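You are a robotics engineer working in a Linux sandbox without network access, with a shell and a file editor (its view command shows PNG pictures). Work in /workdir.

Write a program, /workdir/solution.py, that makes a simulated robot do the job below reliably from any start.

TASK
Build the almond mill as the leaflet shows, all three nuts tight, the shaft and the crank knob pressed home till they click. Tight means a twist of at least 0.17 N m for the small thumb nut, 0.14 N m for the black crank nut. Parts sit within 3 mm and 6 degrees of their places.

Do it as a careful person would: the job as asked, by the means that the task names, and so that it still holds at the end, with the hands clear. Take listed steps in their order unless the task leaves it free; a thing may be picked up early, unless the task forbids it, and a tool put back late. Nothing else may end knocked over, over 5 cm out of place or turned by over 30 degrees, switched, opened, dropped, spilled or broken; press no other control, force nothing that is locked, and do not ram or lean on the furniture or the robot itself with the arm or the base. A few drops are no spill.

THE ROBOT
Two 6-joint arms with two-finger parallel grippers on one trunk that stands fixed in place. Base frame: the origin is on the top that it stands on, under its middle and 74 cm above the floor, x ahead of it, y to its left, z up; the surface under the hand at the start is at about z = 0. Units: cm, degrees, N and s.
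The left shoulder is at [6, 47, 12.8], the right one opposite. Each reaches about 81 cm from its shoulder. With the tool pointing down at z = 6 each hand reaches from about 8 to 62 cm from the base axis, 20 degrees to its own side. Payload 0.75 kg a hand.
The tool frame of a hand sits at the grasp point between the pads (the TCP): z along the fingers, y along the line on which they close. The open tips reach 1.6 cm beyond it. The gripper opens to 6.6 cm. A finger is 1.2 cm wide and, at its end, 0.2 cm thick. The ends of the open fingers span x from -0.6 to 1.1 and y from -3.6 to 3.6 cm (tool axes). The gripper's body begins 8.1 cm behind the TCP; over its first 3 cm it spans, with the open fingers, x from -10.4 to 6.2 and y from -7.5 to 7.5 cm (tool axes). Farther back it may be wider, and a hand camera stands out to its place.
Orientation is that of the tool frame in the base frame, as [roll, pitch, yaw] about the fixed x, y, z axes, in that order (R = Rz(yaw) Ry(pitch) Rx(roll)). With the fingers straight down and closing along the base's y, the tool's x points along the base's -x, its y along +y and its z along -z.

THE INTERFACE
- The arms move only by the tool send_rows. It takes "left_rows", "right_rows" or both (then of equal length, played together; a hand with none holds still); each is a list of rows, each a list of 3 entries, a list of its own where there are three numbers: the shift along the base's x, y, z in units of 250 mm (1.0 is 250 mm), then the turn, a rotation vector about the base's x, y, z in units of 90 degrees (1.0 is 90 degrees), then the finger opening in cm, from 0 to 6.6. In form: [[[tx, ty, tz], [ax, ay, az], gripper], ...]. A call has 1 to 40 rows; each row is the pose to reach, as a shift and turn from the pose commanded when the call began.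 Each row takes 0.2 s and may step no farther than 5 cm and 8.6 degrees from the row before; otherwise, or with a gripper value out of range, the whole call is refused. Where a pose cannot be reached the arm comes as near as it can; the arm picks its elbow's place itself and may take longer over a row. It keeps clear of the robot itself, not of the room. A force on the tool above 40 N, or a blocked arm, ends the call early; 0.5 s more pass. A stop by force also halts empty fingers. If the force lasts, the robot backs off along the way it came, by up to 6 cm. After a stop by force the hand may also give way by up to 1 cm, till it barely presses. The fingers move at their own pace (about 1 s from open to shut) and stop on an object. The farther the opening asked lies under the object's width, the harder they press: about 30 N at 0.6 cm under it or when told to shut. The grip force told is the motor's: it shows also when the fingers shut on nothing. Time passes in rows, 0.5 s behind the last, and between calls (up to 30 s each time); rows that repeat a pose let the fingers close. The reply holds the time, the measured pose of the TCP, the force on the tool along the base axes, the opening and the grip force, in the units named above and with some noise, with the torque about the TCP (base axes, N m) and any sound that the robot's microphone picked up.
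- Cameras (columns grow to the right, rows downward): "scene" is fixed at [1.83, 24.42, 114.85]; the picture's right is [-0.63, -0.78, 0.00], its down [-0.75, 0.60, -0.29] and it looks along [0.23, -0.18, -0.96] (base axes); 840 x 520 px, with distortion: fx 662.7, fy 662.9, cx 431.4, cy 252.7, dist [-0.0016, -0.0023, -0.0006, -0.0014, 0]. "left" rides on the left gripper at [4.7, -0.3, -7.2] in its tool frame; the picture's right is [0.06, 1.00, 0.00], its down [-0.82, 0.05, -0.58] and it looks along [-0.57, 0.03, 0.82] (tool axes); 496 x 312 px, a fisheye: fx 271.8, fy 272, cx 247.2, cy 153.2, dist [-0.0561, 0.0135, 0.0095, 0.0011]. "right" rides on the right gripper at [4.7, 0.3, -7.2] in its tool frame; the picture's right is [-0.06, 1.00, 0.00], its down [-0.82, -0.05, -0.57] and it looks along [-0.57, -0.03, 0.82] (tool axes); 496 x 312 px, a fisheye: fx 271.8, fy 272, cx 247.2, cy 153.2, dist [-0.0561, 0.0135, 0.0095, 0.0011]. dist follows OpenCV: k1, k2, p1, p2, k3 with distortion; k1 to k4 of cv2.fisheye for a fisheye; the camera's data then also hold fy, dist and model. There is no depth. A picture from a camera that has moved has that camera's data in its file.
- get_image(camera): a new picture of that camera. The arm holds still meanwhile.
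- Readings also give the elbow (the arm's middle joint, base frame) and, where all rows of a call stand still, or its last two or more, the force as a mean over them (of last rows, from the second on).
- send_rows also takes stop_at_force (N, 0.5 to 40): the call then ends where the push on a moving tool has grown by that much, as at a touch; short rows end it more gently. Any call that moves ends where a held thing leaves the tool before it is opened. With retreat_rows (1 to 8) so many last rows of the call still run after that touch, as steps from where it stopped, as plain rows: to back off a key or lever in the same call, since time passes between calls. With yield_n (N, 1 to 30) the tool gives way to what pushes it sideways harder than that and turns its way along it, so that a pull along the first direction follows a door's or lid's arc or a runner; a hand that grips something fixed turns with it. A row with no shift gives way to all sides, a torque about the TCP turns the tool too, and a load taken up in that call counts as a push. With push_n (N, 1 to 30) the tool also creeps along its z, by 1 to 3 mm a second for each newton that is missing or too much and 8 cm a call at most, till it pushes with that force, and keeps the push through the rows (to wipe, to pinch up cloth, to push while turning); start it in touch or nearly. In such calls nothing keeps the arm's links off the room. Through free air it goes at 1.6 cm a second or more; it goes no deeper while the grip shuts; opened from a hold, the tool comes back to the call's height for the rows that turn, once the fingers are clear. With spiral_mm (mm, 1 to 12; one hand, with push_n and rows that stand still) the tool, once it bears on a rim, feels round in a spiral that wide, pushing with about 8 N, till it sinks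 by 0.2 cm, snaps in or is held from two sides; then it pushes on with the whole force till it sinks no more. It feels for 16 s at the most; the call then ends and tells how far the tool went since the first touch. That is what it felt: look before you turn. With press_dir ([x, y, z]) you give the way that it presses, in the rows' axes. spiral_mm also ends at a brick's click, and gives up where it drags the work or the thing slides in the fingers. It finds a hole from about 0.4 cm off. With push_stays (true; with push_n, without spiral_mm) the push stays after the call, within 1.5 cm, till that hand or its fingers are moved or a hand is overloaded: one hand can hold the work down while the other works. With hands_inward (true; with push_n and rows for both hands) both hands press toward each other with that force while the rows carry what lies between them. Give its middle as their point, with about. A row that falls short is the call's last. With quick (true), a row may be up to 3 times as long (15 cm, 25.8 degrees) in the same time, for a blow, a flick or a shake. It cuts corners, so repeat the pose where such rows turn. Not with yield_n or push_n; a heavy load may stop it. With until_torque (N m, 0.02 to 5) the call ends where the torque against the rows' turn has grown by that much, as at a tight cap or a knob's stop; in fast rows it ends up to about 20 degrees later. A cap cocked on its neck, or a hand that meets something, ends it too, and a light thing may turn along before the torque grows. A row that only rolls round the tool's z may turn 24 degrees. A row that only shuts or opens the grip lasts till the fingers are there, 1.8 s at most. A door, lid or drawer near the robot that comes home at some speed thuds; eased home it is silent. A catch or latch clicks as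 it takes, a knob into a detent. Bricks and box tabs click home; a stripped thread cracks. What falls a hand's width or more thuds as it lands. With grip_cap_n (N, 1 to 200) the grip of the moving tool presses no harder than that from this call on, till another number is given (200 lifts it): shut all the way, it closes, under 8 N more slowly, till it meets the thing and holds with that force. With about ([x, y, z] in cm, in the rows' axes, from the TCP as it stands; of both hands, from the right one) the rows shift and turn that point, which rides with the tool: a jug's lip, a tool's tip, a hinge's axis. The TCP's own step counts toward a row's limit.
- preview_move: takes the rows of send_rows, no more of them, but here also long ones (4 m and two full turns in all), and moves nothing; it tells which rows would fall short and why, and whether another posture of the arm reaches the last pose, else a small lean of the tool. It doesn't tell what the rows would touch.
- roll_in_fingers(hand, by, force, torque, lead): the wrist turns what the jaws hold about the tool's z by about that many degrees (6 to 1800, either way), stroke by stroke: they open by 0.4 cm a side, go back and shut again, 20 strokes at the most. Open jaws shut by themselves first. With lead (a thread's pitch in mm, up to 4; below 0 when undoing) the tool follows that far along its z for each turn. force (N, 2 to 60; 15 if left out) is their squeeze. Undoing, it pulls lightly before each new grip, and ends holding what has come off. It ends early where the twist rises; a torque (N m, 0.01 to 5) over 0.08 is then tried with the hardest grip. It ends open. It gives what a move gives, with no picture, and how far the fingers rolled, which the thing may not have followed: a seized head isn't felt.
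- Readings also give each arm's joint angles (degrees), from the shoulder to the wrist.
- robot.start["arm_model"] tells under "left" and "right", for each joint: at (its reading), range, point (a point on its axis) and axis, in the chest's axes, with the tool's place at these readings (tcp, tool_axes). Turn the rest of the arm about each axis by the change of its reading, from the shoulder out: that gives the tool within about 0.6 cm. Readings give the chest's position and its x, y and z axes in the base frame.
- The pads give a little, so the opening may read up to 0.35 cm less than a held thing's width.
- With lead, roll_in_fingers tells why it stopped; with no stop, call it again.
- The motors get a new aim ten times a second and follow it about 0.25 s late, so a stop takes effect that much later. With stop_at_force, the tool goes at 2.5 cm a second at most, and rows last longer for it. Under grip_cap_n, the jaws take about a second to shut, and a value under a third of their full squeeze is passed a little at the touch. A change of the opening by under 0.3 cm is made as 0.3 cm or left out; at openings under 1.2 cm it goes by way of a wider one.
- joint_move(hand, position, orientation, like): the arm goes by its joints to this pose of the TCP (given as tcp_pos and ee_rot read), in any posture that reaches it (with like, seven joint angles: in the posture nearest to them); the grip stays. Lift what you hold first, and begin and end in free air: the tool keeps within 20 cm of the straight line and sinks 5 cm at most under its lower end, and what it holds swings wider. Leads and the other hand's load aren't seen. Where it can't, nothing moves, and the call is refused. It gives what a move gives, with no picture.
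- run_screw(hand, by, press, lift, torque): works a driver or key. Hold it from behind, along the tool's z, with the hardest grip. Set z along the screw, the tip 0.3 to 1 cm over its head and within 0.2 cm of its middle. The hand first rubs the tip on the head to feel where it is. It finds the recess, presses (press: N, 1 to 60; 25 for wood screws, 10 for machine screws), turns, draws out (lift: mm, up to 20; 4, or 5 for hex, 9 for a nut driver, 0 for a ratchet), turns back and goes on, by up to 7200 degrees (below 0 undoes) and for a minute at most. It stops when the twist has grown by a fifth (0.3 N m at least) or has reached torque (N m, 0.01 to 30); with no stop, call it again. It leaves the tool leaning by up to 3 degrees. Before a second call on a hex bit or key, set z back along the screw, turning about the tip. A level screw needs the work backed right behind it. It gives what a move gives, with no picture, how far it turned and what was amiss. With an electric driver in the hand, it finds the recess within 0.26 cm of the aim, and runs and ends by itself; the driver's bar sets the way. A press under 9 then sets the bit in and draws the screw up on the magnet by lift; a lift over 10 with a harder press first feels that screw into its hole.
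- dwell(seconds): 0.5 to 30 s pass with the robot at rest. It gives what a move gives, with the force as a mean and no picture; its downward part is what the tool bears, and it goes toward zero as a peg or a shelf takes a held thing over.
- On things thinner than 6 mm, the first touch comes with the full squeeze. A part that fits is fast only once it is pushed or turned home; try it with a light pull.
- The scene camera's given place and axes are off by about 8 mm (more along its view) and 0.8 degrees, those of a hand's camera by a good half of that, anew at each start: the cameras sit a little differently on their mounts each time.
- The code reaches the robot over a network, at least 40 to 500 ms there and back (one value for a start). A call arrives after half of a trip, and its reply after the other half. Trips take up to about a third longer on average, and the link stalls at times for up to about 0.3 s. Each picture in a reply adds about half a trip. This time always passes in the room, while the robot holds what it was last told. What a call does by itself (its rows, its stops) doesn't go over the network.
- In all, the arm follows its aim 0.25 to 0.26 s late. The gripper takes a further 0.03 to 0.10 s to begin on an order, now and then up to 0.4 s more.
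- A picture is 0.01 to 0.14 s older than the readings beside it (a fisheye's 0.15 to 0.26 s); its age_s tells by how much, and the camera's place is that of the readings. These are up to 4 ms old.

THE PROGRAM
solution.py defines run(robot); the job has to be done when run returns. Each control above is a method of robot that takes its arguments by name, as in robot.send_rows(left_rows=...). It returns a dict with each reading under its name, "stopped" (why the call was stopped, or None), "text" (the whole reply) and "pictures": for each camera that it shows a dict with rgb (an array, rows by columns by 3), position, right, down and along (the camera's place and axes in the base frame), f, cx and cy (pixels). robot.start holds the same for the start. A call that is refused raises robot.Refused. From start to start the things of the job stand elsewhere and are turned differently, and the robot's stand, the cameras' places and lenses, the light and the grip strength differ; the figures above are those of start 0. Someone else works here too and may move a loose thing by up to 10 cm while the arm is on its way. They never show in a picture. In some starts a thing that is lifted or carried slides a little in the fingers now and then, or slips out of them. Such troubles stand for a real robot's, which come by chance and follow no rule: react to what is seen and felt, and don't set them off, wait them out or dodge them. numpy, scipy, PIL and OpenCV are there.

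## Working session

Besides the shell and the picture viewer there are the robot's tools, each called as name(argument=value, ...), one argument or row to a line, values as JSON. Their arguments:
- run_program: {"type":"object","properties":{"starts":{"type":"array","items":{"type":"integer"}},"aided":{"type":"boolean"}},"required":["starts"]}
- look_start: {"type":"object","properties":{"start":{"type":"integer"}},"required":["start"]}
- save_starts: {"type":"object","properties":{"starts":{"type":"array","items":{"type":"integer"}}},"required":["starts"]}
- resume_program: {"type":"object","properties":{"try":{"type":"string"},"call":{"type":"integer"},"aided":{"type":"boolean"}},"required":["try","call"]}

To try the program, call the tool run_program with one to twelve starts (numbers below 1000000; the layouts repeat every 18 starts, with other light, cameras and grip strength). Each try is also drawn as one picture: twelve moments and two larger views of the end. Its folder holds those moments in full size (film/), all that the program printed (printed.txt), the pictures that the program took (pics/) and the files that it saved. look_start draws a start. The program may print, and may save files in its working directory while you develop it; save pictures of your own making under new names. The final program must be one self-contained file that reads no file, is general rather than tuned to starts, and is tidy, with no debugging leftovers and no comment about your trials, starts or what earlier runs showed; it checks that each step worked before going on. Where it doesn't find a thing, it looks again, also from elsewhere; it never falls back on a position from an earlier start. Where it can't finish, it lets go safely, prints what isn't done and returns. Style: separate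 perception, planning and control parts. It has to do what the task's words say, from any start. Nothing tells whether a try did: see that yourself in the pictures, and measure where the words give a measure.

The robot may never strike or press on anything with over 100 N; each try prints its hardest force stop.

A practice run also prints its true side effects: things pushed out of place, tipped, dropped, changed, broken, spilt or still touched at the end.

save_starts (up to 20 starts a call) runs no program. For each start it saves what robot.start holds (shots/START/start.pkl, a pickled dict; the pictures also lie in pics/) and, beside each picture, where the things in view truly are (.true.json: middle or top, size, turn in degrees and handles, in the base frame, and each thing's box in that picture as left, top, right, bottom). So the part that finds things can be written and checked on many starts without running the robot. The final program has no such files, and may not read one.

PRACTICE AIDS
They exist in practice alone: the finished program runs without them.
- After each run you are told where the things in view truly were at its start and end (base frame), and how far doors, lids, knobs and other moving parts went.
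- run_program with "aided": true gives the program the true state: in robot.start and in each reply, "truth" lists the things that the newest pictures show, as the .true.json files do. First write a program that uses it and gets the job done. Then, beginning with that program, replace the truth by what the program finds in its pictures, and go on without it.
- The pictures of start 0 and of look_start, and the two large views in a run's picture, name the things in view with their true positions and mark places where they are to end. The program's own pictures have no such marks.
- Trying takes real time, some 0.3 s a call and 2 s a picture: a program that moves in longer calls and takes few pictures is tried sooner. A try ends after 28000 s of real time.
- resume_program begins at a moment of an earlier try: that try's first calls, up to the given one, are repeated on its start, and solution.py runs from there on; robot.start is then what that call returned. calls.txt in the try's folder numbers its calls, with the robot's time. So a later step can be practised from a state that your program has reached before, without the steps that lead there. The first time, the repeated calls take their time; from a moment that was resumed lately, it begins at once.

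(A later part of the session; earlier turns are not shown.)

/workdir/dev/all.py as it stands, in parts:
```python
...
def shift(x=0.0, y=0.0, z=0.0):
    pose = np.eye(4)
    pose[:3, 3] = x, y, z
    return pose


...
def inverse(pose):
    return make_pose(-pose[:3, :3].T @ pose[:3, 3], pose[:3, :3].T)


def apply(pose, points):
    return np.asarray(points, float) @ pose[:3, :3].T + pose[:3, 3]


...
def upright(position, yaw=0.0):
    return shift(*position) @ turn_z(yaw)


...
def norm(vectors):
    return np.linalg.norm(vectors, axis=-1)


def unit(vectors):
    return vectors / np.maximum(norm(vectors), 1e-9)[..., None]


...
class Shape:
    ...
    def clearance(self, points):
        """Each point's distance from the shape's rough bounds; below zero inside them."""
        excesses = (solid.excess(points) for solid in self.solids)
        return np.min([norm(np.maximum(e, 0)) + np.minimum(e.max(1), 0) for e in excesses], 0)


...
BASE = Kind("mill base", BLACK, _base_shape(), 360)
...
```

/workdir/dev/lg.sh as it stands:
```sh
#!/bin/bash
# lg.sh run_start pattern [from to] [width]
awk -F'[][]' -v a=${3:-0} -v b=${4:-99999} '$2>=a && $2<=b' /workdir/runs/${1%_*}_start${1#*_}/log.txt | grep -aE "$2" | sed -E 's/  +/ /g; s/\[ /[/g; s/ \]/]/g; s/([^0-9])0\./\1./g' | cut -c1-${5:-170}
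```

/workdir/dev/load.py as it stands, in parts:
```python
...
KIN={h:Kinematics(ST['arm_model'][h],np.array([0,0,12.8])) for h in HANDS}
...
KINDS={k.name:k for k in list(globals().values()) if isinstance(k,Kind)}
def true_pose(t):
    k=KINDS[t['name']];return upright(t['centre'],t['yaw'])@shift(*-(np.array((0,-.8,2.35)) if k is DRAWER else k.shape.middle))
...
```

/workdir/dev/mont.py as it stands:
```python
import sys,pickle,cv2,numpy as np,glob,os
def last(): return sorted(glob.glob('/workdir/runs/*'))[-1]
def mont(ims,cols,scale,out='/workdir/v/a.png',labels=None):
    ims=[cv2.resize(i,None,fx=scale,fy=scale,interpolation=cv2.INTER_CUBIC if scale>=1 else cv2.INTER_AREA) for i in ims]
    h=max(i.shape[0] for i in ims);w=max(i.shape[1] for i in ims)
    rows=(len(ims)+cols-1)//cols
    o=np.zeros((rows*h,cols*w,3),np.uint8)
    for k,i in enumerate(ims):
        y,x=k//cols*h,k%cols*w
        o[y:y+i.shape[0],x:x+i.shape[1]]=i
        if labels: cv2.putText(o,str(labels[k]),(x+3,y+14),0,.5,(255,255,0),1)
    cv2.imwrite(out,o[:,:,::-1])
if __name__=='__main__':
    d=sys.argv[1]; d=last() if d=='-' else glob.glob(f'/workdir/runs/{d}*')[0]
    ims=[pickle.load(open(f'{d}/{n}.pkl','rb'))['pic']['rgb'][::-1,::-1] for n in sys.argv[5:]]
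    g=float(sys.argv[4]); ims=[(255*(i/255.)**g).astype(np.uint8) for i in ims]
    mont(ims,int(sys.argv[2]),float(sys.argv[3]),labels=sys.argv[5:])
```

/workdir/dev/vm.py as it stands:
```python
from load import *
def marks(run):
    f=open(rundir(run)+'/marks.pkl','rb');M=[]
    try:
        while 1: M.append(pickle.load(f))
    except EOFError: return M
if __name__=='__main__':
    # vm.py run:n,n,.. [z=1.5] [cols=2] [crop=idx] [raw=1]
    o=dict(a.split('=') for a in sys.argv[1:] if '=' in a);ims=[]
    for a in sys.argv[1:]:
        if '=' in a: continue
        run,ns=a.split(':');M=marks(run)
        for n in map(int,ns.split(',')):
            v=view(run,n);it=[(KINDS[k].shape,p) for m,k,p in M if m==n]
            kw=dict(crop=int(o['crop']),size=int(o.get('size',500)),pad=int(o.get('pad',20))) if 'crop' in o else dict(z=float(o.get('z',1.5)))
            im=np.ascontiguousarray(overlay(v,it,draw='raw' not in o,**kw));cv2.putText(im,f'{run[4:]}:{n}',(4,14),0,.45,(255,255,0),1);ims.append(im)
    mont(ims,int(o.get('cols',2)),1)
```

View /workdir/v/a.png

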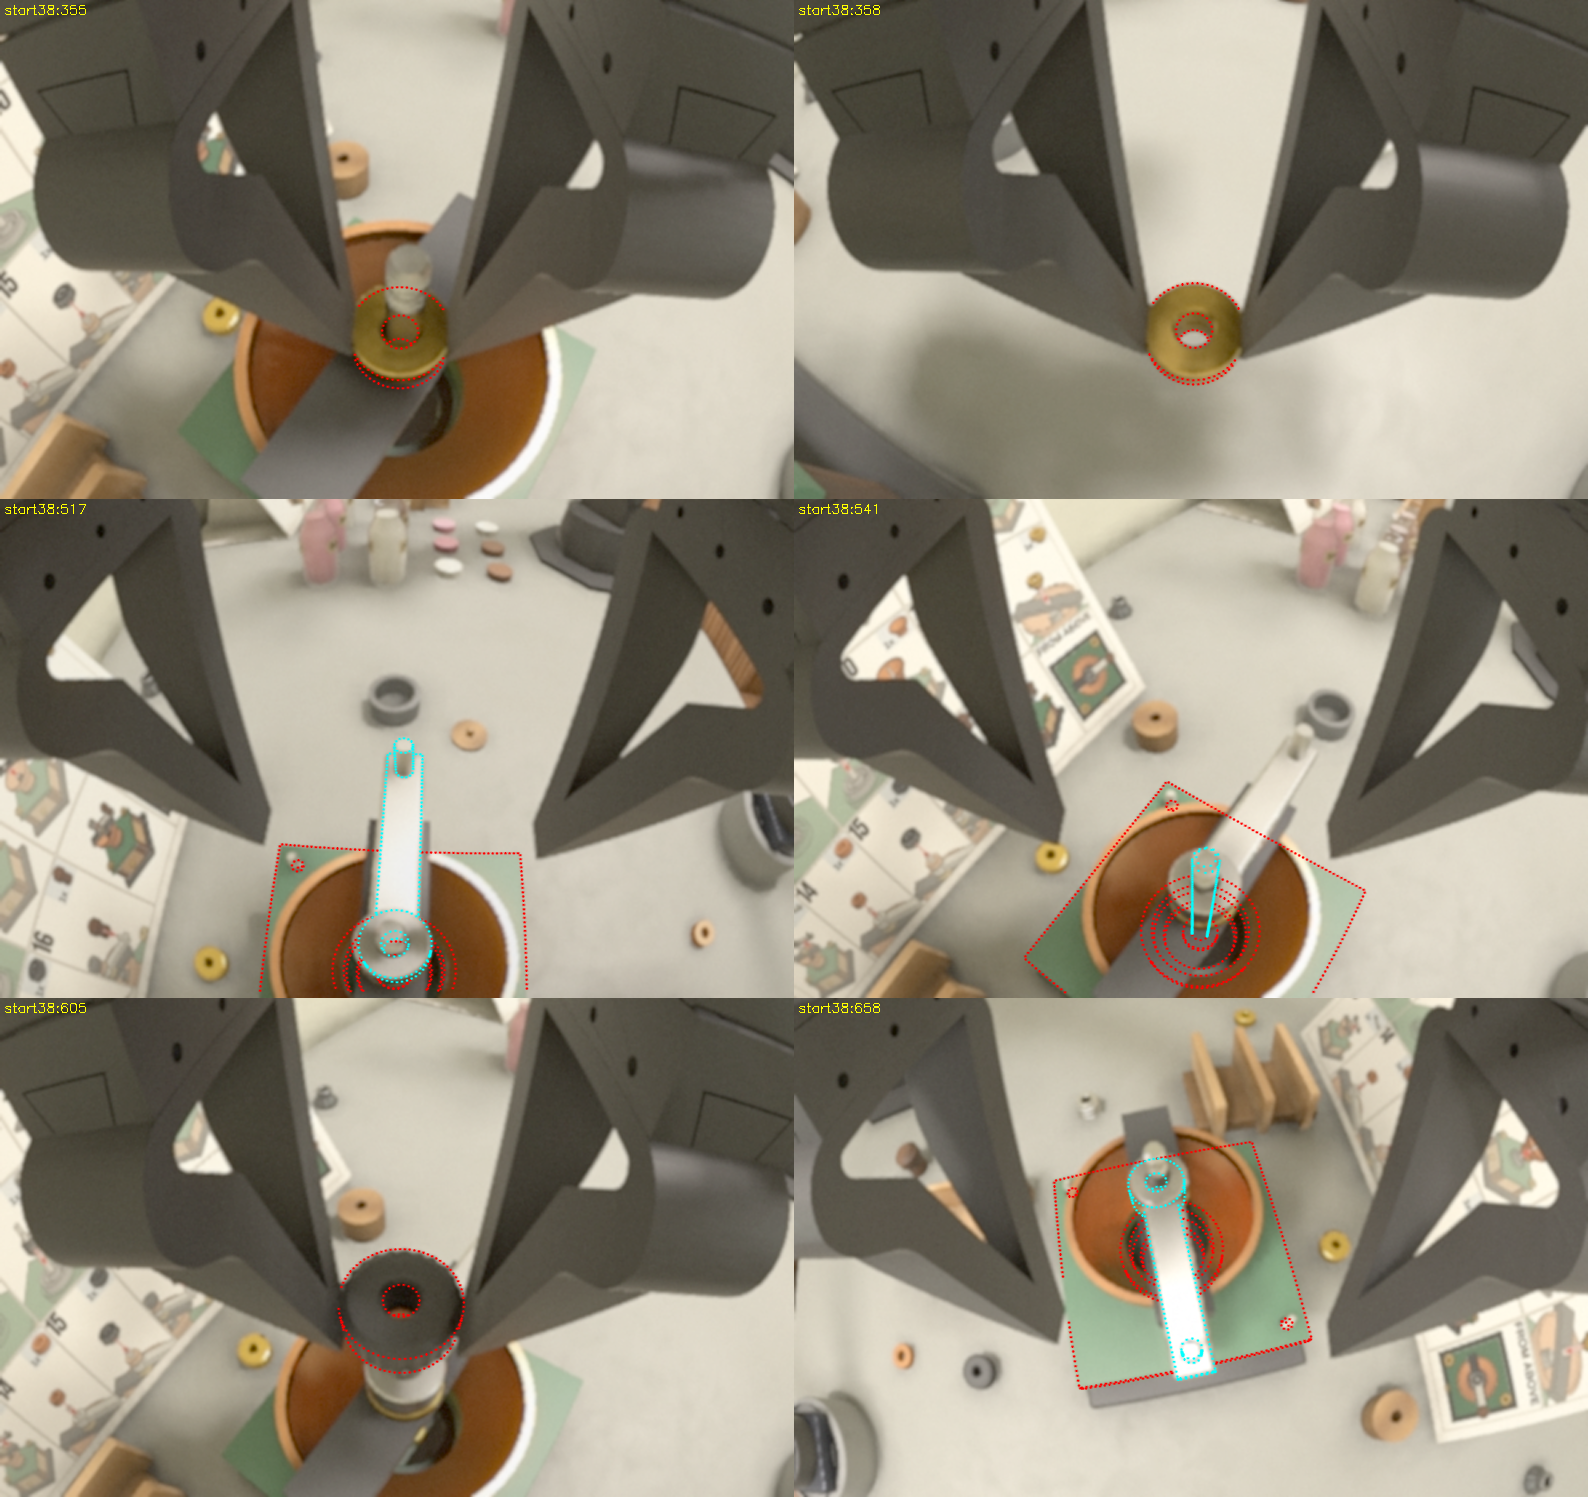

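```bash
cd /workdir/dev; python3 vm.py 026_start38:326,331,525,545,557,562,481,486,243,248,662,95 crop=0 size=390 cols=4 pad=14 2>&1 | tail -1; cat src/10_solids.py
```

```text
class Prism:
    """A polygon drawn up from one height to another, with round holes (x, y, radius)."""

    def __init__(self, corners, bottom, top, holes=()):
        self.corners = np.array(corners, float)
        self.bottom, self.top, self.holes = bottom, top, holes
        self.sides = np.roll(self.corners, -1, 0) - self.corners

    def edges(self, eye, spacing):
        """Points along the edges, and the edges' directions there."""
        lines, rings = [], []
        for corner, side in zip(self.corners, self.sides):
            lines.append(((*corner, self.bottom), (*corner, self.top)))
            lines += [((*corner, z), (*(corner + side), z)) for z in (self.bottom, self.top)]
        for x, y, radius in self.holes:
            rings += [((x, y, z), radius) for z in (self.bottom, self.top)]
        return _sample_edges(lines, rings, spacing)

    def crossings(self, origins, rays):
        """Distances at which the rays meet each face; NaN where they miss it."""
        offset = self.corners[None] - origins[:, None, :2]
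        across = rays[:, 0:1] * self.sides[:, 1] - rays[:, 1:2] * self.sides[:, 0] + 1e-12
        far = (offset[..., 0] * self.sides[:, 1] - offset[..., 1] * self.sides[:, 0]) / across
        along = (offset[..., 0] * rays[:, 1:2] - offset[..., 1] * rays[:, 0:1]) / across
        z = origins[:, 2:] + far * rays[:, 2:]
        hit = (along >= 0) & (along <= 1) & (z >= self.bottom) & (z <= self.top)
        found = [np.where(hit, far, np.nan)]
        for level in (self.bottom, self.top):
            far = (level - origins[:, 2:]) / (rays[:, 2:] + 1e-12)
            inside = self._covers(origins[:, :2] + far * rays[:, :2])
            found.append(np.where(inside[:, None], far, np.nan))
        return np.hstack(found)

    def _covers(self, points):
        offset = points[:, None] - self.corners[None]
        share = offset[..., 1] / (self.sides[:, 1] + 1e-12)
        crossed = (share >= 0) & (share < 1) & (offset[..., 0] < share * self.sides[:, 0])
        inside = crossed.sum(1) % 2 == 1
        for x, y, radius in self.holes:
            inside &= norm(points - (x, y)) > radius
        return inside

    def hull(self):
        return np.array([(*c, z) for c in self.corners for z in (self.bottom, self.top)])

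    def excess(self, points):
        """How far the points lie outside the bounding box, along each of its axes."""
        hull = self.hull()
        return np.maximum(hull.min(0) - points, points - hull.max(0))


class Lathe:
    """A closed profile of (radius, height) points, turned about an upright axis."""

    def __init__(self, profile, x=0.0, y=0.0):
        self.profile = np.array(profile, float)
        self.centre = np.array([x, y, 0.0])
        self.steps = np.roll(self.profile, -1, 0) - self.profile

    def edges(self, eye, spacing):
        """Points along the rims and along the outline seen from the eye, with directions."""
        eye = eye - self.centre
        lines = []
        for (r, z), (dr, dz) in zip(self.profile, self.steps):
            if abs(dz) < 0.1 or r + dr / 2 < 0.01:
                continue
            cosine = (r + dr / dz * (eye[2] - z)) / max(norm(eye[:2]), 1e-6)
            for side in (-1, 1) if abs(cosine) < 1 else ():
                angle = np.arctan2(eye[1], eye[0]) + side * np.arccos(cosine)
                out = np.array([np.cos(angle), np.sin(angle), 0.0])
                start = self.centre + out * r + UP * z
                lines.append((start, start + out * dr + UP * dz))
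        rings = [(self.centre + UP * z, r) for r, z in self.profile if r > 0]
        return _sample_edges(lines, rings, spacing)

    def crossings(self, origins, rays):
        """Distances at which the rays meet each face; NaN where they miss it."""
        origins = origins - self.centre
        found = []
        for (r, z), (dr, dz) in zip(self.profile, self.steps):
            if r + dr / 2 < 0.01:
                continue
            if abs(dz) < 1e-6:
                far = (z - origins[:, 2]) / (rays[:, 2] + 1e-12)
                share = (norm(origins[:, :2] + far[:, None] * rays[:, :2]) - r) / dr
                found.append(np.where((share >= 0) & (share <= 1), far, np.nan))
                continue
            radius, growth = r + dr / dz * (origins[:, 2] - z), dr / dz * rays[:, 2]
            a = (rays[:, :2] ** 2).sum(1) - growth ** 2 + 1e-12
            b = (rays[:, :2] * origins[:, :2]).sum(1) - radius * growth
            square = b * b - a * ((origins[:, :2] ** 2).sum(1) - radius ** 2)
            for sign in (-1, 1):
                far = (sign * np.sqrt(np.abs(square)) - b) / a
                share = (origins[:, 2] + far * rays[:, 2] - z) / dz
                found.append(np.where((square > 0) & (share >= 0) & (share <= 1), far, np.nan))
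        return np.array(found).T

    def hull(self):
        return np.vstack([circle(r, 12, z) for r, z in self.profile]) + self.centre

    def excess(self, points):
        """How far the points lie outside the bounding cylinder, across and along it."""
        (radius, top), bottom = self.profile.max(0), self.profile[:, 1].min()
        return np.c_[norm(points[:, :2] - self.centre[:2]) - radius,
                     np.maximum(bottom - points[:, 2], points[:, 2] - top)]


def _sample_edges(lines, rings, spacing):
    points, directions = [], []
    for start, end in np.array(lines, float).reshape(-1, 2, 3):
        count = max(1, int(norm(end - start) / spacing))
        points.append(start + (end - start) * ((np.arange(count) + 0.5) / count)[:, None])
        directions.append(np.tile(unit(end - start), (count, 1)))
    for centre, radius in rings:
        out = circle(1.0, max(8, int(2 * np.pi * radius / spacing)))
        points.append(centre + out * radius)
        directions.append(np.c_[-out[:, 1], out[:, 0], out[:, 2]])
    return np.vstack(points), np.vstack(directions)


def block(x0, x1, y0, y1, bottom, top, holes=()):
    return Prism([(x0, y0), (x1, y0), (x1, y1), (x0, y1)], bottom, top, holes)


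class Shape:
    """Solids that make up one part; its origin is in the middle of its foot.

    focus: the middle and the radius of a ball, outside of which its edges are left out.
    """

    def __init__(self, *solids, focus=((0, 0, 0), np.inf)):
        self.solids, self.focus = solids, focus
        self.hull = np.vstack([solid.hull() for solid in solids])
        self.low, self.high = self.hull.min(0), self.hull.max(0)
        self.middle = (self.low + self.high) / 2
        self.radius = float(norm(self.hull[:, :2]).max())
        self.height = float(self.high[2])

    def edges(self, eye, spacing):
        edges = (solid.edges(eye, spacing) for solid in self.solids)
        points, directions = map(np.vstack, zip(*edges))
        keep = norm(points - self.focus[0]) < self.focus[1]
        return points[keep], directions[keep]

    def hides(self, points, eye):
        """Which of the points the shape keeps from the eye's sight."""
        rays, reach = unit(eye - points), norm(eye - points)
        hidden = np.zeros(len(points), bool)
        near = norm(np.cross(self.middle - points, rays)) < norm(self.high - self.middle)
        for solid in self.solids:
            test = np.flatnonzero(near & ~hidden)
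            if len(test):
                far = solid.crossings(points[test], rays[test])
                hidden[test] = ((far > 0.06) & (far < reach[test, None])).any(1)
        return hidden

    def clearance(self, points):
        """Each point's distance from the shape's rough bounds; below zero inside them."""
        excesses = (solid.excess(points) for solid in self.solids)
        return np.min([norm(np.maximum(e, 0)) + np.minimum(e.max(1), 0) for e in excesses], 0)
```

View /workdir/v/a.png

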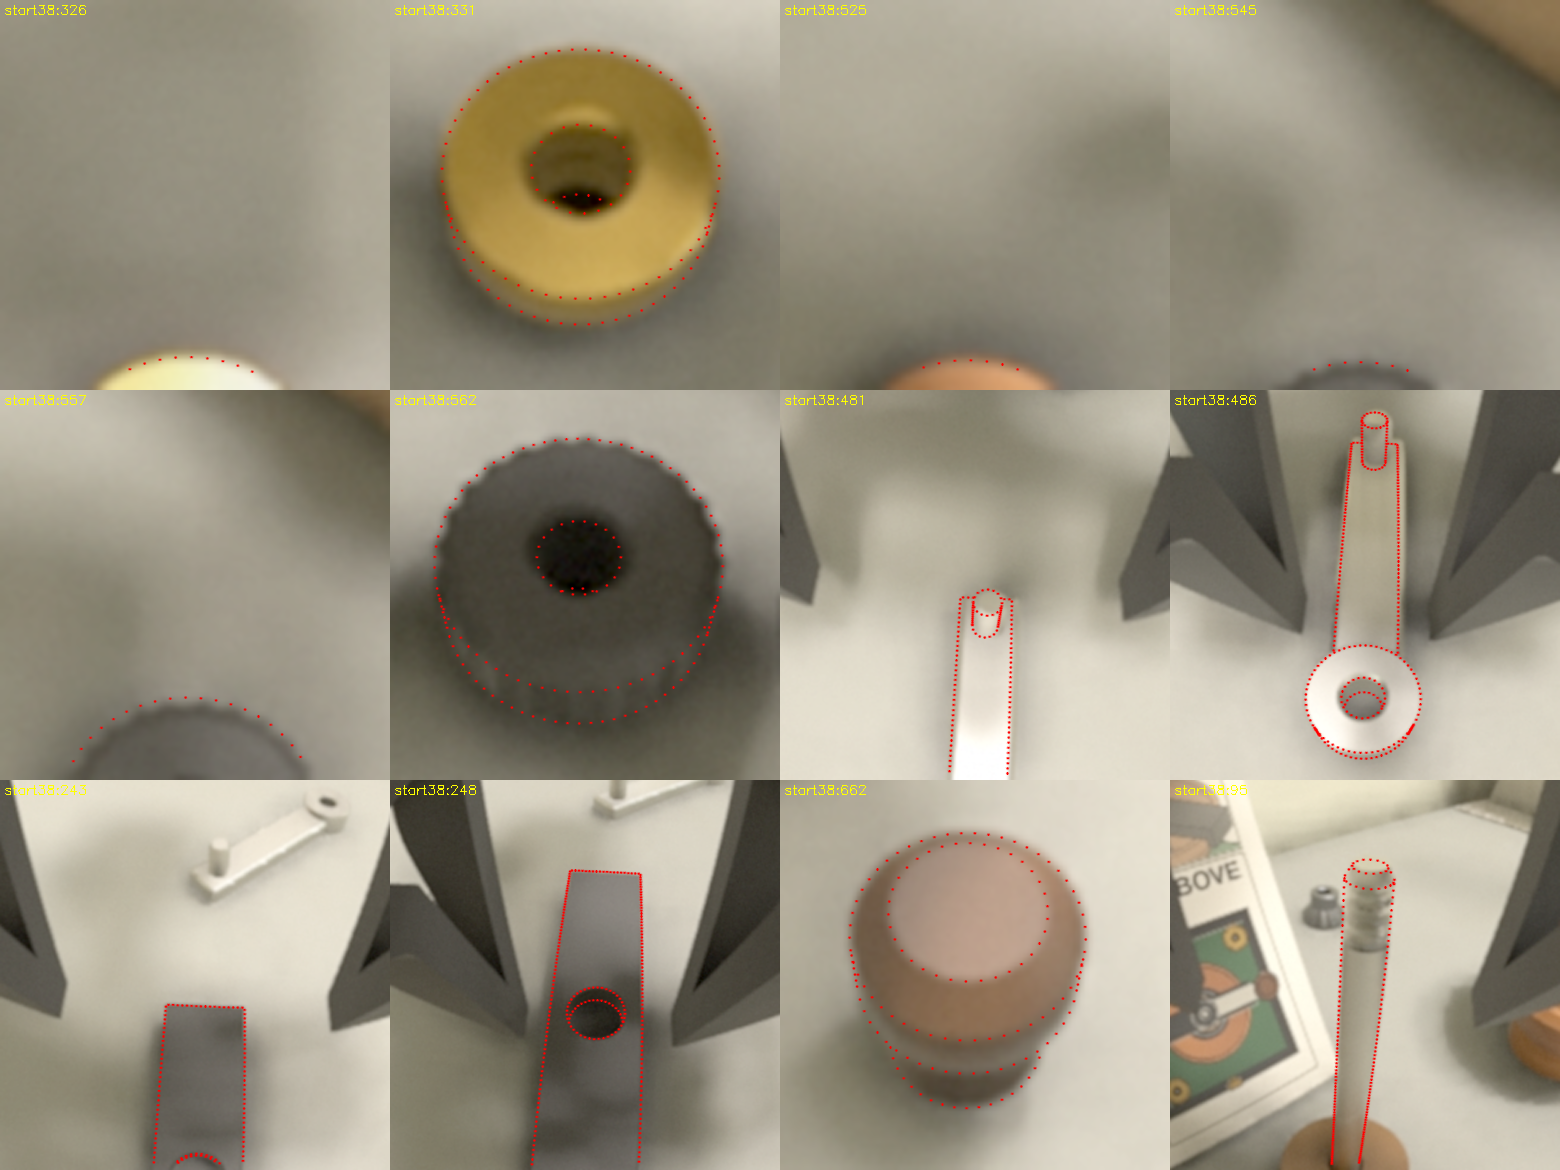

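```bash
cd /workdir/dev; cat > an10.py <<'E'
from load import *
for s in range(18):
    T=json.load(open(f'/workdir/shots/{s}/pics/000_scene.true.json'));T=T['things'] if isinstance(T,dict) else T
    b=[t for t in T if t['name']=='mill base'][0];P=upright((*b['centre'][:2],0),b['yaw']);k=KIN['left']
    sp=lambda p,k=k:norm(apply(P,p)+(0,0,k.hand)-k.shoulder)
    u=unit(k.shoulder[:2]-P[:2,3])
    room=min((BASE.shape.clearance(apply(inverse(shift(*4*u)@P),apply(true_pose(t),KINDS[t['name']].shape.hull)*(1,1,0)+(0,0,1))).min(),t['name']) for t in T if t['name'] in KINDS and t is not b)
    print(s,b['centre'][:2],b['yaw'],'nut %.1f studs %.1f %.1f (R %.1f %.1f) knob %.1f'%(sp((0,0,19.2)),sp((5.5,5.5,9.6)),sp((-5.5,-5.5,9.6)),sp((5.5,5.5,9.6),KIN['right']),sp((-5.5,-5.5,9.6),KIN['right']),sp((7,0,19.5))),'room %.1f %s'%room)
print({t['name']:t['size'] for s in range(6) for c in ('scene','left','right') for T in [json.load(open(f'/workdir/shots/{s}/pics/000_{c}.true.json'))] for t in (T['things'] if isinstance(T,dict) else T)})
E
python3 an10.py
```

```text
0 [35.1, 9.7] -81.0 nut 54.2 studs 57.3 43.3 (R 65.2 67.5) knob 59.8 room 1.1 side panel
1 [27.8, 12.8] -75.0 nut 48.4 studs 50.5 37.8 (R 65.0 67.6) knob 54.3 room 2.0 small thumb nut
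2 [34.6, 10.0] -90.0 nut 53.7 studs 57.0 42.5 (R 64.0 68.7) knob 58.9 room 0.4 meal drawer
3 [30.9, 4.2] -162.0 nut 56.1 studs 56.7 48.7 (R 51.9 66.8) knob 55.4 room 1.1 side panel
4 [27.8, 5.7] -88.0 nut 53.6 studs 56.6 42.9 (R 57.3 62.5) knob 59.4 room 1.8 side panel
5 [33.3, 9.8] -95.0 nut 53.1 studs 56.5 41.9 (R 62.5 68.7) knob 58.1 room 0.8 meal drawer
6 [34.4, 7.6] -90.0 nut 55.3 studs 58.7 44.2 (R 62.0 66.5) knob 60.6 room 1.8 ring burr
7 [39.1, 8.2] -102.0 nut 57.4 studs 61.1 46.4 (R 63.6 70.2) knob 61.6 room 3.4 side panel
8 [32.0, 3.1] -92.0 nut 57.4 studs 61.0 46.6 (R 56.9 61.8) knob 63.0 room 0.9 meal drawer
9 [31.4, 6.5] -87.0 nut 54.6 studs 57.8 43.7 (R 59.9 64.1) knob 60.3 room -0.6 side panel
10 [32.9, 10.9] -83.0 nut 52.2 studs 55.2 41.1 (R 64.8 68.1) knob 57.7 room 1.4 small thumb nut
11 [34.6, 10.0] -90.0 nut 53.7 studs 57.0 42.5 (R 64.0 68.7) knob 58.9 room 1.0 side panel
12 [41.5, 10.9] 178.0 nut 57.1 studs 53.7 54.1 (R 62.7 77.3) knob 53.0 room 0.4 side panel
13 [37.8, 9.0] -3.0 nut 56.1 studs 52.6 53.2 (R 73.8 59.5) knob 60.7 room -0.3 brass bush
14 [42.4, 10.4] -98.0 nut 58.0 studs 61.7 47.0 (R 67.7 73.0) knob 62.1 room -0.6 meal drawer
15 [34.6, 10.0] -90.0 nut 53.7 studs 57.0 42.5 (R 64.0 68.7) knob 58.9 room 0.4 feed worm
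16 [34.6, 10.0] -90.0 nut 53.7 studs 57.0 42.5 (R 64.0 68.7) knob 58.9 room 0.1 black bridge
17 [35.5, 19.3] -2.0 nut 48.3 studs 45.0 44.0 (R 81.5 67.6) knob 53.1 room 2.3 side panel
{'mill base': [15.6, 15.6, 8.9], 'side panel': [9.4, 0.8, 5.0], 'meal drawer': [8.2, 12.6, 4.7], 'green deck plate': [13.4, 13.4, 2.2], 'cone burr': [2.9, 2.9, 2.1], 'ring burr': [4.6, 4.6, 2.2], 'feed worm': [2.1, 2.1, 2.2], 'copper hopper': [9.2, 9.2, 4.8], 'black bridge': [10.6, 2.4, 1.3], 'brass bush': [2.4, 2.4, 1.5], 'mill crank': [9.0, 2.3, 2.2], 'copper spacer': [2.2, 2.2, 0.8], 'small thumb nut': [2.5, 2.5, 1.5]}
```

```bash
cd /workdir/runs; grep -l roll_in */calls.txt; for f in $(grep -l roll_in */calls.txt); do d=$(dirname $f); echo == $d; grep -a roll_in $f | cut -c1-200 | head -6;  grep -a -i -E 'roll' $d/log.txt $d/printed.txt 2>/dev/null | cut -c1-420 | head -5; done; cd ../dev;  ./lg.sh 026_1 'screw' 0 9999 90 | awk '{printf "%s %s %s %s %s | ", $3,$5,$7,$9,$11} END{print ""}' | cut -c1-2500
```

```text
014_start0/calls.txt
== 014_start0
195 373.0 s roll_in_fingers
196 429.1 s roll_in_fingers
197 461.2 s roll_in_fingers
014_start0/log.txt:[55]    . roll l 0 {'by': 360, 'lead': 1.5, 'torque': 0.22} t 373.0 [41.42, 4.83, 9.4] F [-2.1, 3.0, 0.0] Tz 0.0 w 2.37 12.9 fingers rolled: 153.0 strokes: 5 stopped: the arm has no room for the strokes
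014_start0/log.txt:[56]    . roll l 0 {'by': 360, 'lead': 1.5, 'torque': 0.22} t 429.1 [41.68, 4.26, 8.92] F [10.1, -12.1, -2.7] Tz 0.08 w 2.53 13.2 fingers rolled: 2.0 strokes: 2 stopped: the grip shut on nothing
014_start0/log.txt:[57]    . roll l 0 {'by': 360, 'lead': 1.5, 'torque': 0.22} t 461.2 [41.56, 4.01, 11.42] F [10.0, -13.4, 2.2] Tz 0.02 w 6.56 0.0 stopped: the force on the tool changed by as much as was asked; the commanded pose is now the measured one fingers rolled: 0.0 strokes: 0
0 -53.0 .77 .09 9.64 | 0 47.0 .80 .08 9.63 | 0 147.0 .89 .09 9.62 | 1 -53.0 .80 .11 9.56 | 1 47.0 .58 .09 9.55 | 1 147.0 .99 .07 9.55 | 2 -53.0 .97 .06 9.46 | 2 47.0 .76 .08 9.44 | 2 147.0 .93 .11 9.45 | 3 -53.0 .69 .11 9.43 | 3 47.0 .80 .09 9.43 | 3 147.0 .78 .08 9.42 | 4 -53.0 .92 .10 9.41 | 4 47.0 .02 .10 9.42 | 4 147.0 .44 .09 9.40 | 5 -138.0 .82 .08 9.40 | 5 -123.0 .42 .03 9.39 | 5 -108.0 .70 .11 9.39 | 5 -93.0 .80 .11 9.38 | 5 -78.0 .60 .11 9.37 | 5 -63.0 .61 .09 9.37 | 5 -48.0 .82 .07 9.37 | 5 -33.0 .56 .11 9.35 | 5 -18.0 .52 .11 9.35 | 5 -3.0 .53 .07 9.35 | 5 12.0 .85 .12 9.35 | 5 27.0 .67 .11 9.35 | 5 42.0 .85 .12 9.36 | 5 57.0 .86 .11 9.36 | 5 72.0 .67 .11 9.36 | 5 87.0 .57 .07 9.35 | 5 102.0 .52 .04 9.35 | 5 117.0 1.01 .08 9.35 | 5 132.0 .51 .11 9.35 | 6 -138.0 .73 .09 9.33 | 6 -123.0 .72 .10 9.33 | 6 -108.0 .71 .07 9.33 | 6 -93.0 .61 .07 9.34 | 6 -78.0 .41 .07 9.33 | 6 -63.0 .52 .10 9.33 | 6 -48.0 .73 .07 9.33 | 6 -33.0 .75 .11 9.33 | 6 -18.0 -.00 .09 9.35 | 6 -3.0 .69 .05 9.35 | 6 12.0 .18 .00 9.34 | 6 27.0 .22 .08 9.33 | 6 42.0 .90 .11 9.34 | 6 57.0 .40 .11 9.33 | 6 72.0 .64 .11 9.33 | 6 87.0 .34 .13 9.33 | 6 102.0 .73 .08 9.33 | 6 117.0 .64 .11 9.32 | 6 132.0 .61 .10 9.32 | 7 -138.0 .79 .14 9.29 | 7 -123.0 .57 .08 9.29 | 7 -108.0 .29 .10 9.29 | 7 -93.0 .48 .09 9.29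 | 7 -78.0 .18 .09 9.29 | 7 -63.0 .59 .10 9.29 | 7 -48.0 .47 .07 9.30 | 7 -33.0 .60 .07 9.30 | 7 -18.0 .85 .11 9.31 | 7 -3.0 .65 .17 9.31 | 7 12.0 .88 .24 9.28 | 7 27.0 .72 .21 9.31 | 7 42.0 .65 .20 9.30 | 7 57.0 .47 .18 9.31 | 7 72.0 -.04 .08 9.26 | 7 87.0 .13 .17 9.26 | 7 102.0 .10 .17 9.30 | 7 117.0 .42 .21 9.37 | 
```

```bash
cd /workdir/dev; tail -7 ../runs/026_start2/log.txt | cut -c1-420; ./lg.sh 026_40 '.' 97 110 330 | grep -v ' go '
```

```text
[302]    . send l 2 {'grip_cap_n': 200} t 519.1 [31.12, 42.35, 2.74] F [3.1, -1.7, 7.0] Tz 0.17 w 5.57 22.0
[303]    . send l 1  t 520.1 [31.12, 42.35, 2.74] F [0.8, 1.0, 5.5] Tz 0.24 w 5.57 21.9
[304] GRIPPED green deck plate w 5.57 sup 0.65 966 moved [-0.   -0.05  0.  ] d [-0.01 -0.01 -0.09] rot [ 0.05  0.04 -0.1 ]
[305]    . send l 5  t 522.9 [31.14, 42.41, 6.21] F [3.3, 0.3, 0.3] Tz -0.05 w 0.0 17.2 stopped in row 5 (left hand): the held thing left the tool; the commanded pose is now the measured one
[305] SETBACK the left arm was stopped: stopped in row 5 (left hand): the held thing left the tool; the commanded pose is now the measured one
[306]    . send l 7  t 525.1 [36.41, 43.9, 5.34] F [-6.0, 0.5, -0.4] Tz 0.06 w 0.0 16.9
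[307] HELD green deck plate w 0.0 sup [0.06 0.08 0.07] 556 same [-0.  0. -0.] slid 0.94 swung -11.4 [35.73 44.02  3.9 ] yaw 41.0 tilt 0.6 ([30.6, 42.5, 1.1], 40.0, 0)
[97] SEEN mill shaft sup .50 [-.13 .23 .] [42.5 -8.22 6.11] yaw -.0 tilt .1 ([42.6, -8.5, 6.1], -90.0, 0)
[97] SETBACK the mill shaft is not where it should be
[98] . send l 2 t 205.5 [44.64, -11.07, 9.44] F [-8.7, 11.9, -1.3] Tz .04 w 6.58 .1
[99] . send l 8 t 207.8 [44.17, -10.25, 13.51] F [.4, -1.0, -4.2] Tz -.05 w 6.58 .1
[100] . send l 19 t 212.4 [33.37, 41.79, 25.75] F [6.3, -1.2, 1.9] Tz -.08 w 6.58 .1
[101] . send r 12 t 215.5 [34.74, -14.75, 20.43] F [-5.1, -6.0, -2.8] Tz .11 w 6.6 .0
[103] . send r 22 t 221.0 [36.65, -6.95, 21.31] F [-5.3, -10.2, -4.0] Tz -.03 w 6.6 .0
[105] . send r 22 t 226.7 [29.41, -35.36, 26.25] F [5.5, 1.9, 2.9] Tz .06 w 6.6 .0
[106] . send l 19 t 231.2 [12.33, 42.63, 22.57] F [1.7, 2.1, 4.0] Tz -.11 w 6.58 .1
[108] . send l 30 t 237.5 [11.36, 52.69, 23.25] F [-1.8, -.1, .4] Tz -.07 w 6.58 .0 stops so far: 1, the hardest at 46 N stopped in row 26 (left hand): the force on the tool passed its limit at 46 N (the readings are from after the stop); the commanded pose is now the measured one
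[108] SETBACK the left arm was stopped: stopped in row 26 (left hand): the force on the tool passed its limit at 46 N (the readings are from after the stop); the commanded pose is now the measured one
[109] . send l 2 t 238.6 [11.37, 52.7, 23.24] F [-1.3, .0, 1.5] Tz -.08 w 6.58 .1 stops so far: 1, the hardest at 46 N
[110] . send l 8 t 240.9 [11.45, 52.68, 28.04] F [-1.6, -6.6, -7.4] Tz .07 w 6.58 .0 stops so far: 1, the hardest at 46 N
[110] SKIPPED mill shaft
[110] GIVEUP skip
```

```bash
cd /workdir/dev; cat src/24_table.py
```

```text
CELL = 0.25
STOREY = 0.5
TABLE = ((-4.0, 70.0), (-42.0, 62.0))


def bell(offsets):
    return np.exp(-0.5 * (offsets ** 2).sum(-1))


class TableMap:
    """What views agree on about a stretch of the table, as if seen from straight above."""

    def __init__(self, views, screens=(), bounds=TABLE):
        axes = [np.arange(*span, CELL) for span in bounds]
        self.points = np.stack(np.meshgrid(*axes, [0.0], indexing="ij"), -1)[:, :, 0]
        self.views, self._edges = views, {}
        self.masks = {view: (view.clear & ~view.covered_by(screens)).astype(np.uint8)
                      for view in views}

    def _from_above(self, view, level):
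        """A view's tones on a level, and the cells that it shows there."""
        points = self.points + UP * level
        pixels = view.project(points).astype(np.float32)
        seen = cv2.remap(self.masks[view], pixels, None, cv2.INTER_NEAREST)
        seen = cv2.erode(seen, np.ones((3, 3), np.uint8)) * (unit(view.eye - points)[..., 2] > 0.5)
        return cv2.remap(view.tones, pixels, None, cv2.INTER_LINEAR), seen > 0

    @cached_property
    def looks(self):
        """Each cell's middling tones, against those of the bare table."""
        layers = []
        for view in self.views:
            tones, seen = self._from_above(view, 0.8)
            layers.append(np.where(seen[..., None], tones - view.table_tones, np.nan))
        ranked = np.sort(layers, axis=0)
        count = np.isfinite(ranked).sum(0)
        middles = np.array([np.maximum(count - 1, 0), count]) // 2
        return np.nan_to_num(np.take_along_axis(ranked, middles, 0).mean(0))

    def edges(self, storey):
        """The edges on a level, as complex numbers with twice the angle of their normal."""
        if storey not in self._edges:
            total, weight = 0, 0.5
            for view in self.views:
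                tones, seen = self._from_above(view, storey * STOREY)
                dx, dy = (cv2.Scharr(tones, cv2.CV_32F, *order) / 32 for order in ((0, 1), (1, 0)))
                doubled = ((dx + 1j * dy) ** 2).sum(2)
                total = total + seen * doubled / (np.abs(doubled) + 0.06 ** 2)
                weight = weight + seen
            self._edges[storey] = (total / weight).astype(np.complex64)
        return self._edges[storey]

    def covered(self, things, margin):
        """Mask of the cells on or near the things."""
        mask = np.zeros(self.points.shape[:2], np.uint8)
        for thing in things:
            cells = (apply(thing.pose, thing.kind.shape.hull) - self.points[0, 0])[:, 1::-1] / CELL
            cv2.fillConvexPoly(mask, cv2.convexHull(np.rint(cells).astype(np.int32)), 1)
        return cv2.distanceTransform(1 - mask, cv2.DIST_L2, 3) * CELL <= margin

    def likeness(self, kind, known):
        """How much the ground round each cell is coloured like a kind, known things left out."""
        look = np.array(kind.look)
        leeway = np.array([0.5, 0.08, 0.1]) + np.abs(look) * (0, 0.4, 0.4)
        like = bell((self.looks - look) / leeway) * ~self.covered(known, 0.3)
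        size = 1 + 2 * int(0.4 * (kind.shape.high - kind.shape.low)[:2].min() / CELL)
        return cv2.blur(like, (size, size)) * ~self.covered(known, 0.5)

    def matches(self, shape, cells, yaws):
        """How well a shape's upper edges fit with its middle on each cell, for each turn."""
        points, directions = shape.edges(1e3 * UP, 0.3 + shape.radius / 10)
        level = (np.abs(directions[:, 2]) < 0.1) & ~shape.hides(points + 0.01 * UP, 1e3 * UP)
        points, normals = points[level] - shape.middle * (1, 1, 0), directions[level] @ (1j, 1, 0)
        weights = (np.abs(normals ** 2 - normals[:, None] ** 2) < 0.7).sum(1) ** -0.5
        storeys, order = np.unique(np.rint(points[:, 2] / STOREY), return_inverse=True)
        margin = int(shape.radius / CELL) + 2
        edges = np.array([np.pad(self.edges(storey), margin) for storey in storeys])
        strides = np.array(edges.strides) // edges.itemsize
        halves = points[:, 0] > 0, points[:, 0] <= 0
        starts = (cells + margin) @ strides[1:]
        for yaw in yaws:
            steps = np.c_[order, np.rint(apply(turn_z(yaw), points)[:, :2] / CELL).astype(int)]
            factors = normals ** 2 * np.exp(-2j * np.radians(yaw)) * weights
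            yield np.minimum(*(sum(edges.take(starts + step) * complex(factor)
                                   for step, factor in zip(steps[half] @ strides, factors[half])).real
                               / weights[half].sum() for half in halves))

    def candidates(self, kind, count, known):
        """The likeliest poses of a kind beside the known things, each with its likeness."""
        shape, likeness = kind.shape, self.likeness(kind, known)
        possible = likeness > (0.3 if shape.radius > 6 and shape.height > 2.3 else 0.01)
        spots, likeness = self.points[possible], likeness[possible]
        yaws = np.arange(0, kind.period or 1, 4.0)
        scores = np.array(list(self.matches(shape, np.argwhere(possible), yaws)))
        best, found = scores.max(0) * (1 + likeness), []
        while len(found) < count and best.max(initial=0) > 0.1:
            index = best.argmax()
            middle = upright(spots[index], yaws[scores[:, index].argmax()])
            found.append((likeness[index], middle @ shift(*-shape.middle[:2])))
            best[norm(spots - spots[index]) < max(2, shape.radius / 2)] = 0
        return found


def nearest_views(views, shape, pose, count=5):
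    middle = apply(pose, shape.middle)
    shown = [view for view in views if view.shows(apply(pose, shape.hull), 0.2).mean() > 0.4]
    return sorted(shown, key=lambda view: norm(view.eye - middle))[:count]


def bodies_near(things, pose, but=None):
    return [thing.body for thing in things
            if thing is not but and flat_distance(thing.pose, pose) < 8 + thing.kind.shape.radius]


def best_quarter(views, kind, pose, others):
    """The best fit near a pose, among the quarter turns that cover about the same ground."""
    shape = kind.shape
    length, width, _ = shape.high - shape.low
    poses = [pose @ shift(*shape.middle) @ turn_z(yaw) @ shift(*-shape.middle)
             for yaw in range(0, kind.period or 1, 90 if abs(length - width) < 0.5 else 180)]
    return max((locate(views, shape, pose, 0.6, 3 * bool(kind.period), others) for pose in poses),
               key=lambda fit: fit.support)


def recognise(table, wanted, known, least=0.5):
    """One thing for each wanted kind that the map's views show beside the known things."""
    sites, offers = [], []
    for kind in dict.fromkeys(wanted):
        count = wanted.count(kind) + (4 if kind.shape.height < 4 else 1)
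        for likeness, pose in table.candidates(kind, count, known):
            views = nearest_views(table.views, kind.shape, pose)
            if views:
                fit = best_quarter(views, kind, pose, bodies_near(known, pose))
                site = next((number for number, other in enumerate(sites)
                             if flat_distance(other, fit.pose) < 1.8), len(sites))
                sites[site:site + 1] = [fit.pose]
                offers.append((kind, site, fit.support + 0.15 * likeness, fit))
    scores, poses = np.zeros((len(wanted), len(sites))), {}
    for kind, site, score, fit in sorted(offers, key=lambda offer: offer[2]):
        scores[[other is kind for other in wanted], site] = score
        poses[kind, site] = fit.pose
    return [Thing(wanted[row], poses[wanted[row], site])
            for row, site in zip(*linear_sum_assignment(-np.maximum(scores, least))) if scores[row, site] > least]


def find_leaflet(points):
    """The leaning board on which most of the features lie, as a list of one thing or none."""
    points = points[points[:, 2] > 2]
    if len(points) < 60:
        return []
    a, b, c = np.random.default_rng(0).choice(points, (3, 200))
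    normals = unit(np.cross(b - a, c - a))
    near = (np.abs(((points - a[:, None]) * normals[:, None]).sum(2)) < 0.4) & (norm(normals) > 0.5)[:, None]
    points = points[near[near.sum(1).argmax()]]
    normal = np.linalg.svd(points - points.mean(0), full_matrices=False)[2][2]
    across = unit(np.cross(UP, normal))
    pose = make_pose(points.mean(0), np.c_[across, np.cross(normal, across), normal])
    low, high = np.percentile(apply(inverse(pose), points), (0.3, 99.7), axis=0)
    board = block(low[0] - 2, high[0] + 2, -pose[2, 3] / pose[2, 1], high[1] + 2.5, -0.2, 0.2)
    return [Thing(Kind("leaflet", SILVER, Shape(board)), pose)]


class Clutter:
    """How high things may stand that are neither bare table nor known, cm by cm."""

    CORNER, STEP = np.array([-10.0, -60.0]), 1.5

    def __init__(self, views, things):
        axes = np.arange(self.CORNER[0], 75), np.arange(self.CORNER[1], 66), np.arange(1, 14) * self.STEP
        points = np.stack(np.meshgrid(*axes, indexing="ij"), -1)
        shown = free = 0
        for view in views:
            pixels = view.project(points).astype(np.float32).reshape(len(points), -1, 2)
            masks = np.dstack([view.clear, self._accounted_for(view, things)]).astype(np.uint8)
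            marks = cv2.remap(masks, pixels, None, cv2.INTER_NEAREST).reshape(*points.shape[:3], 2)
            steep = unit(view.eye - points)[..., 2] > 0.6
            shown, free = shown + marks[..., 0] * steep, free + marks[..., 1] * steep
        self.heights = np.cumprod((free <= 0.2 * shown) & (shown > 0), axis=2).sum(2) * self.STEP

    @staticmethod
    def _accounted_for(view, things):
        busy = cv2.GaussianBlur(view.edge_maps.max(0), (0, 0), 2)
        odd = ((bell((view.tones - view.table_tones) / (0.45, 0.08, 0.08)) < 0.5)
               | (busy > np.median(busy[view.clear]) + 0.22))
        known = cv2.dilate(view.covered_by(things).astype(np.uint8), np.ones((11, 11), np.uint8))
        odd = (odd & (known == 0) | ~view.clear).astype(np.uint8)
        disc = cv2.getStructuringElement(cv2.MORPH_ELLIPSE, (31, 31))
        return cv2.morphologyEx(odd, cv2.MORPH_CLOSE, disc) == 0

    def __call__(self, points):
        """From 0 for a point clear of the clutter to 1 for a point well inside it."""
        heights = map_coordinates(self.heights, (points[:, :2] - self.CORNER).T, order=1)
        return np.clip((1.2 * heights - points[:, 2]) / 4, 0, 1)
```

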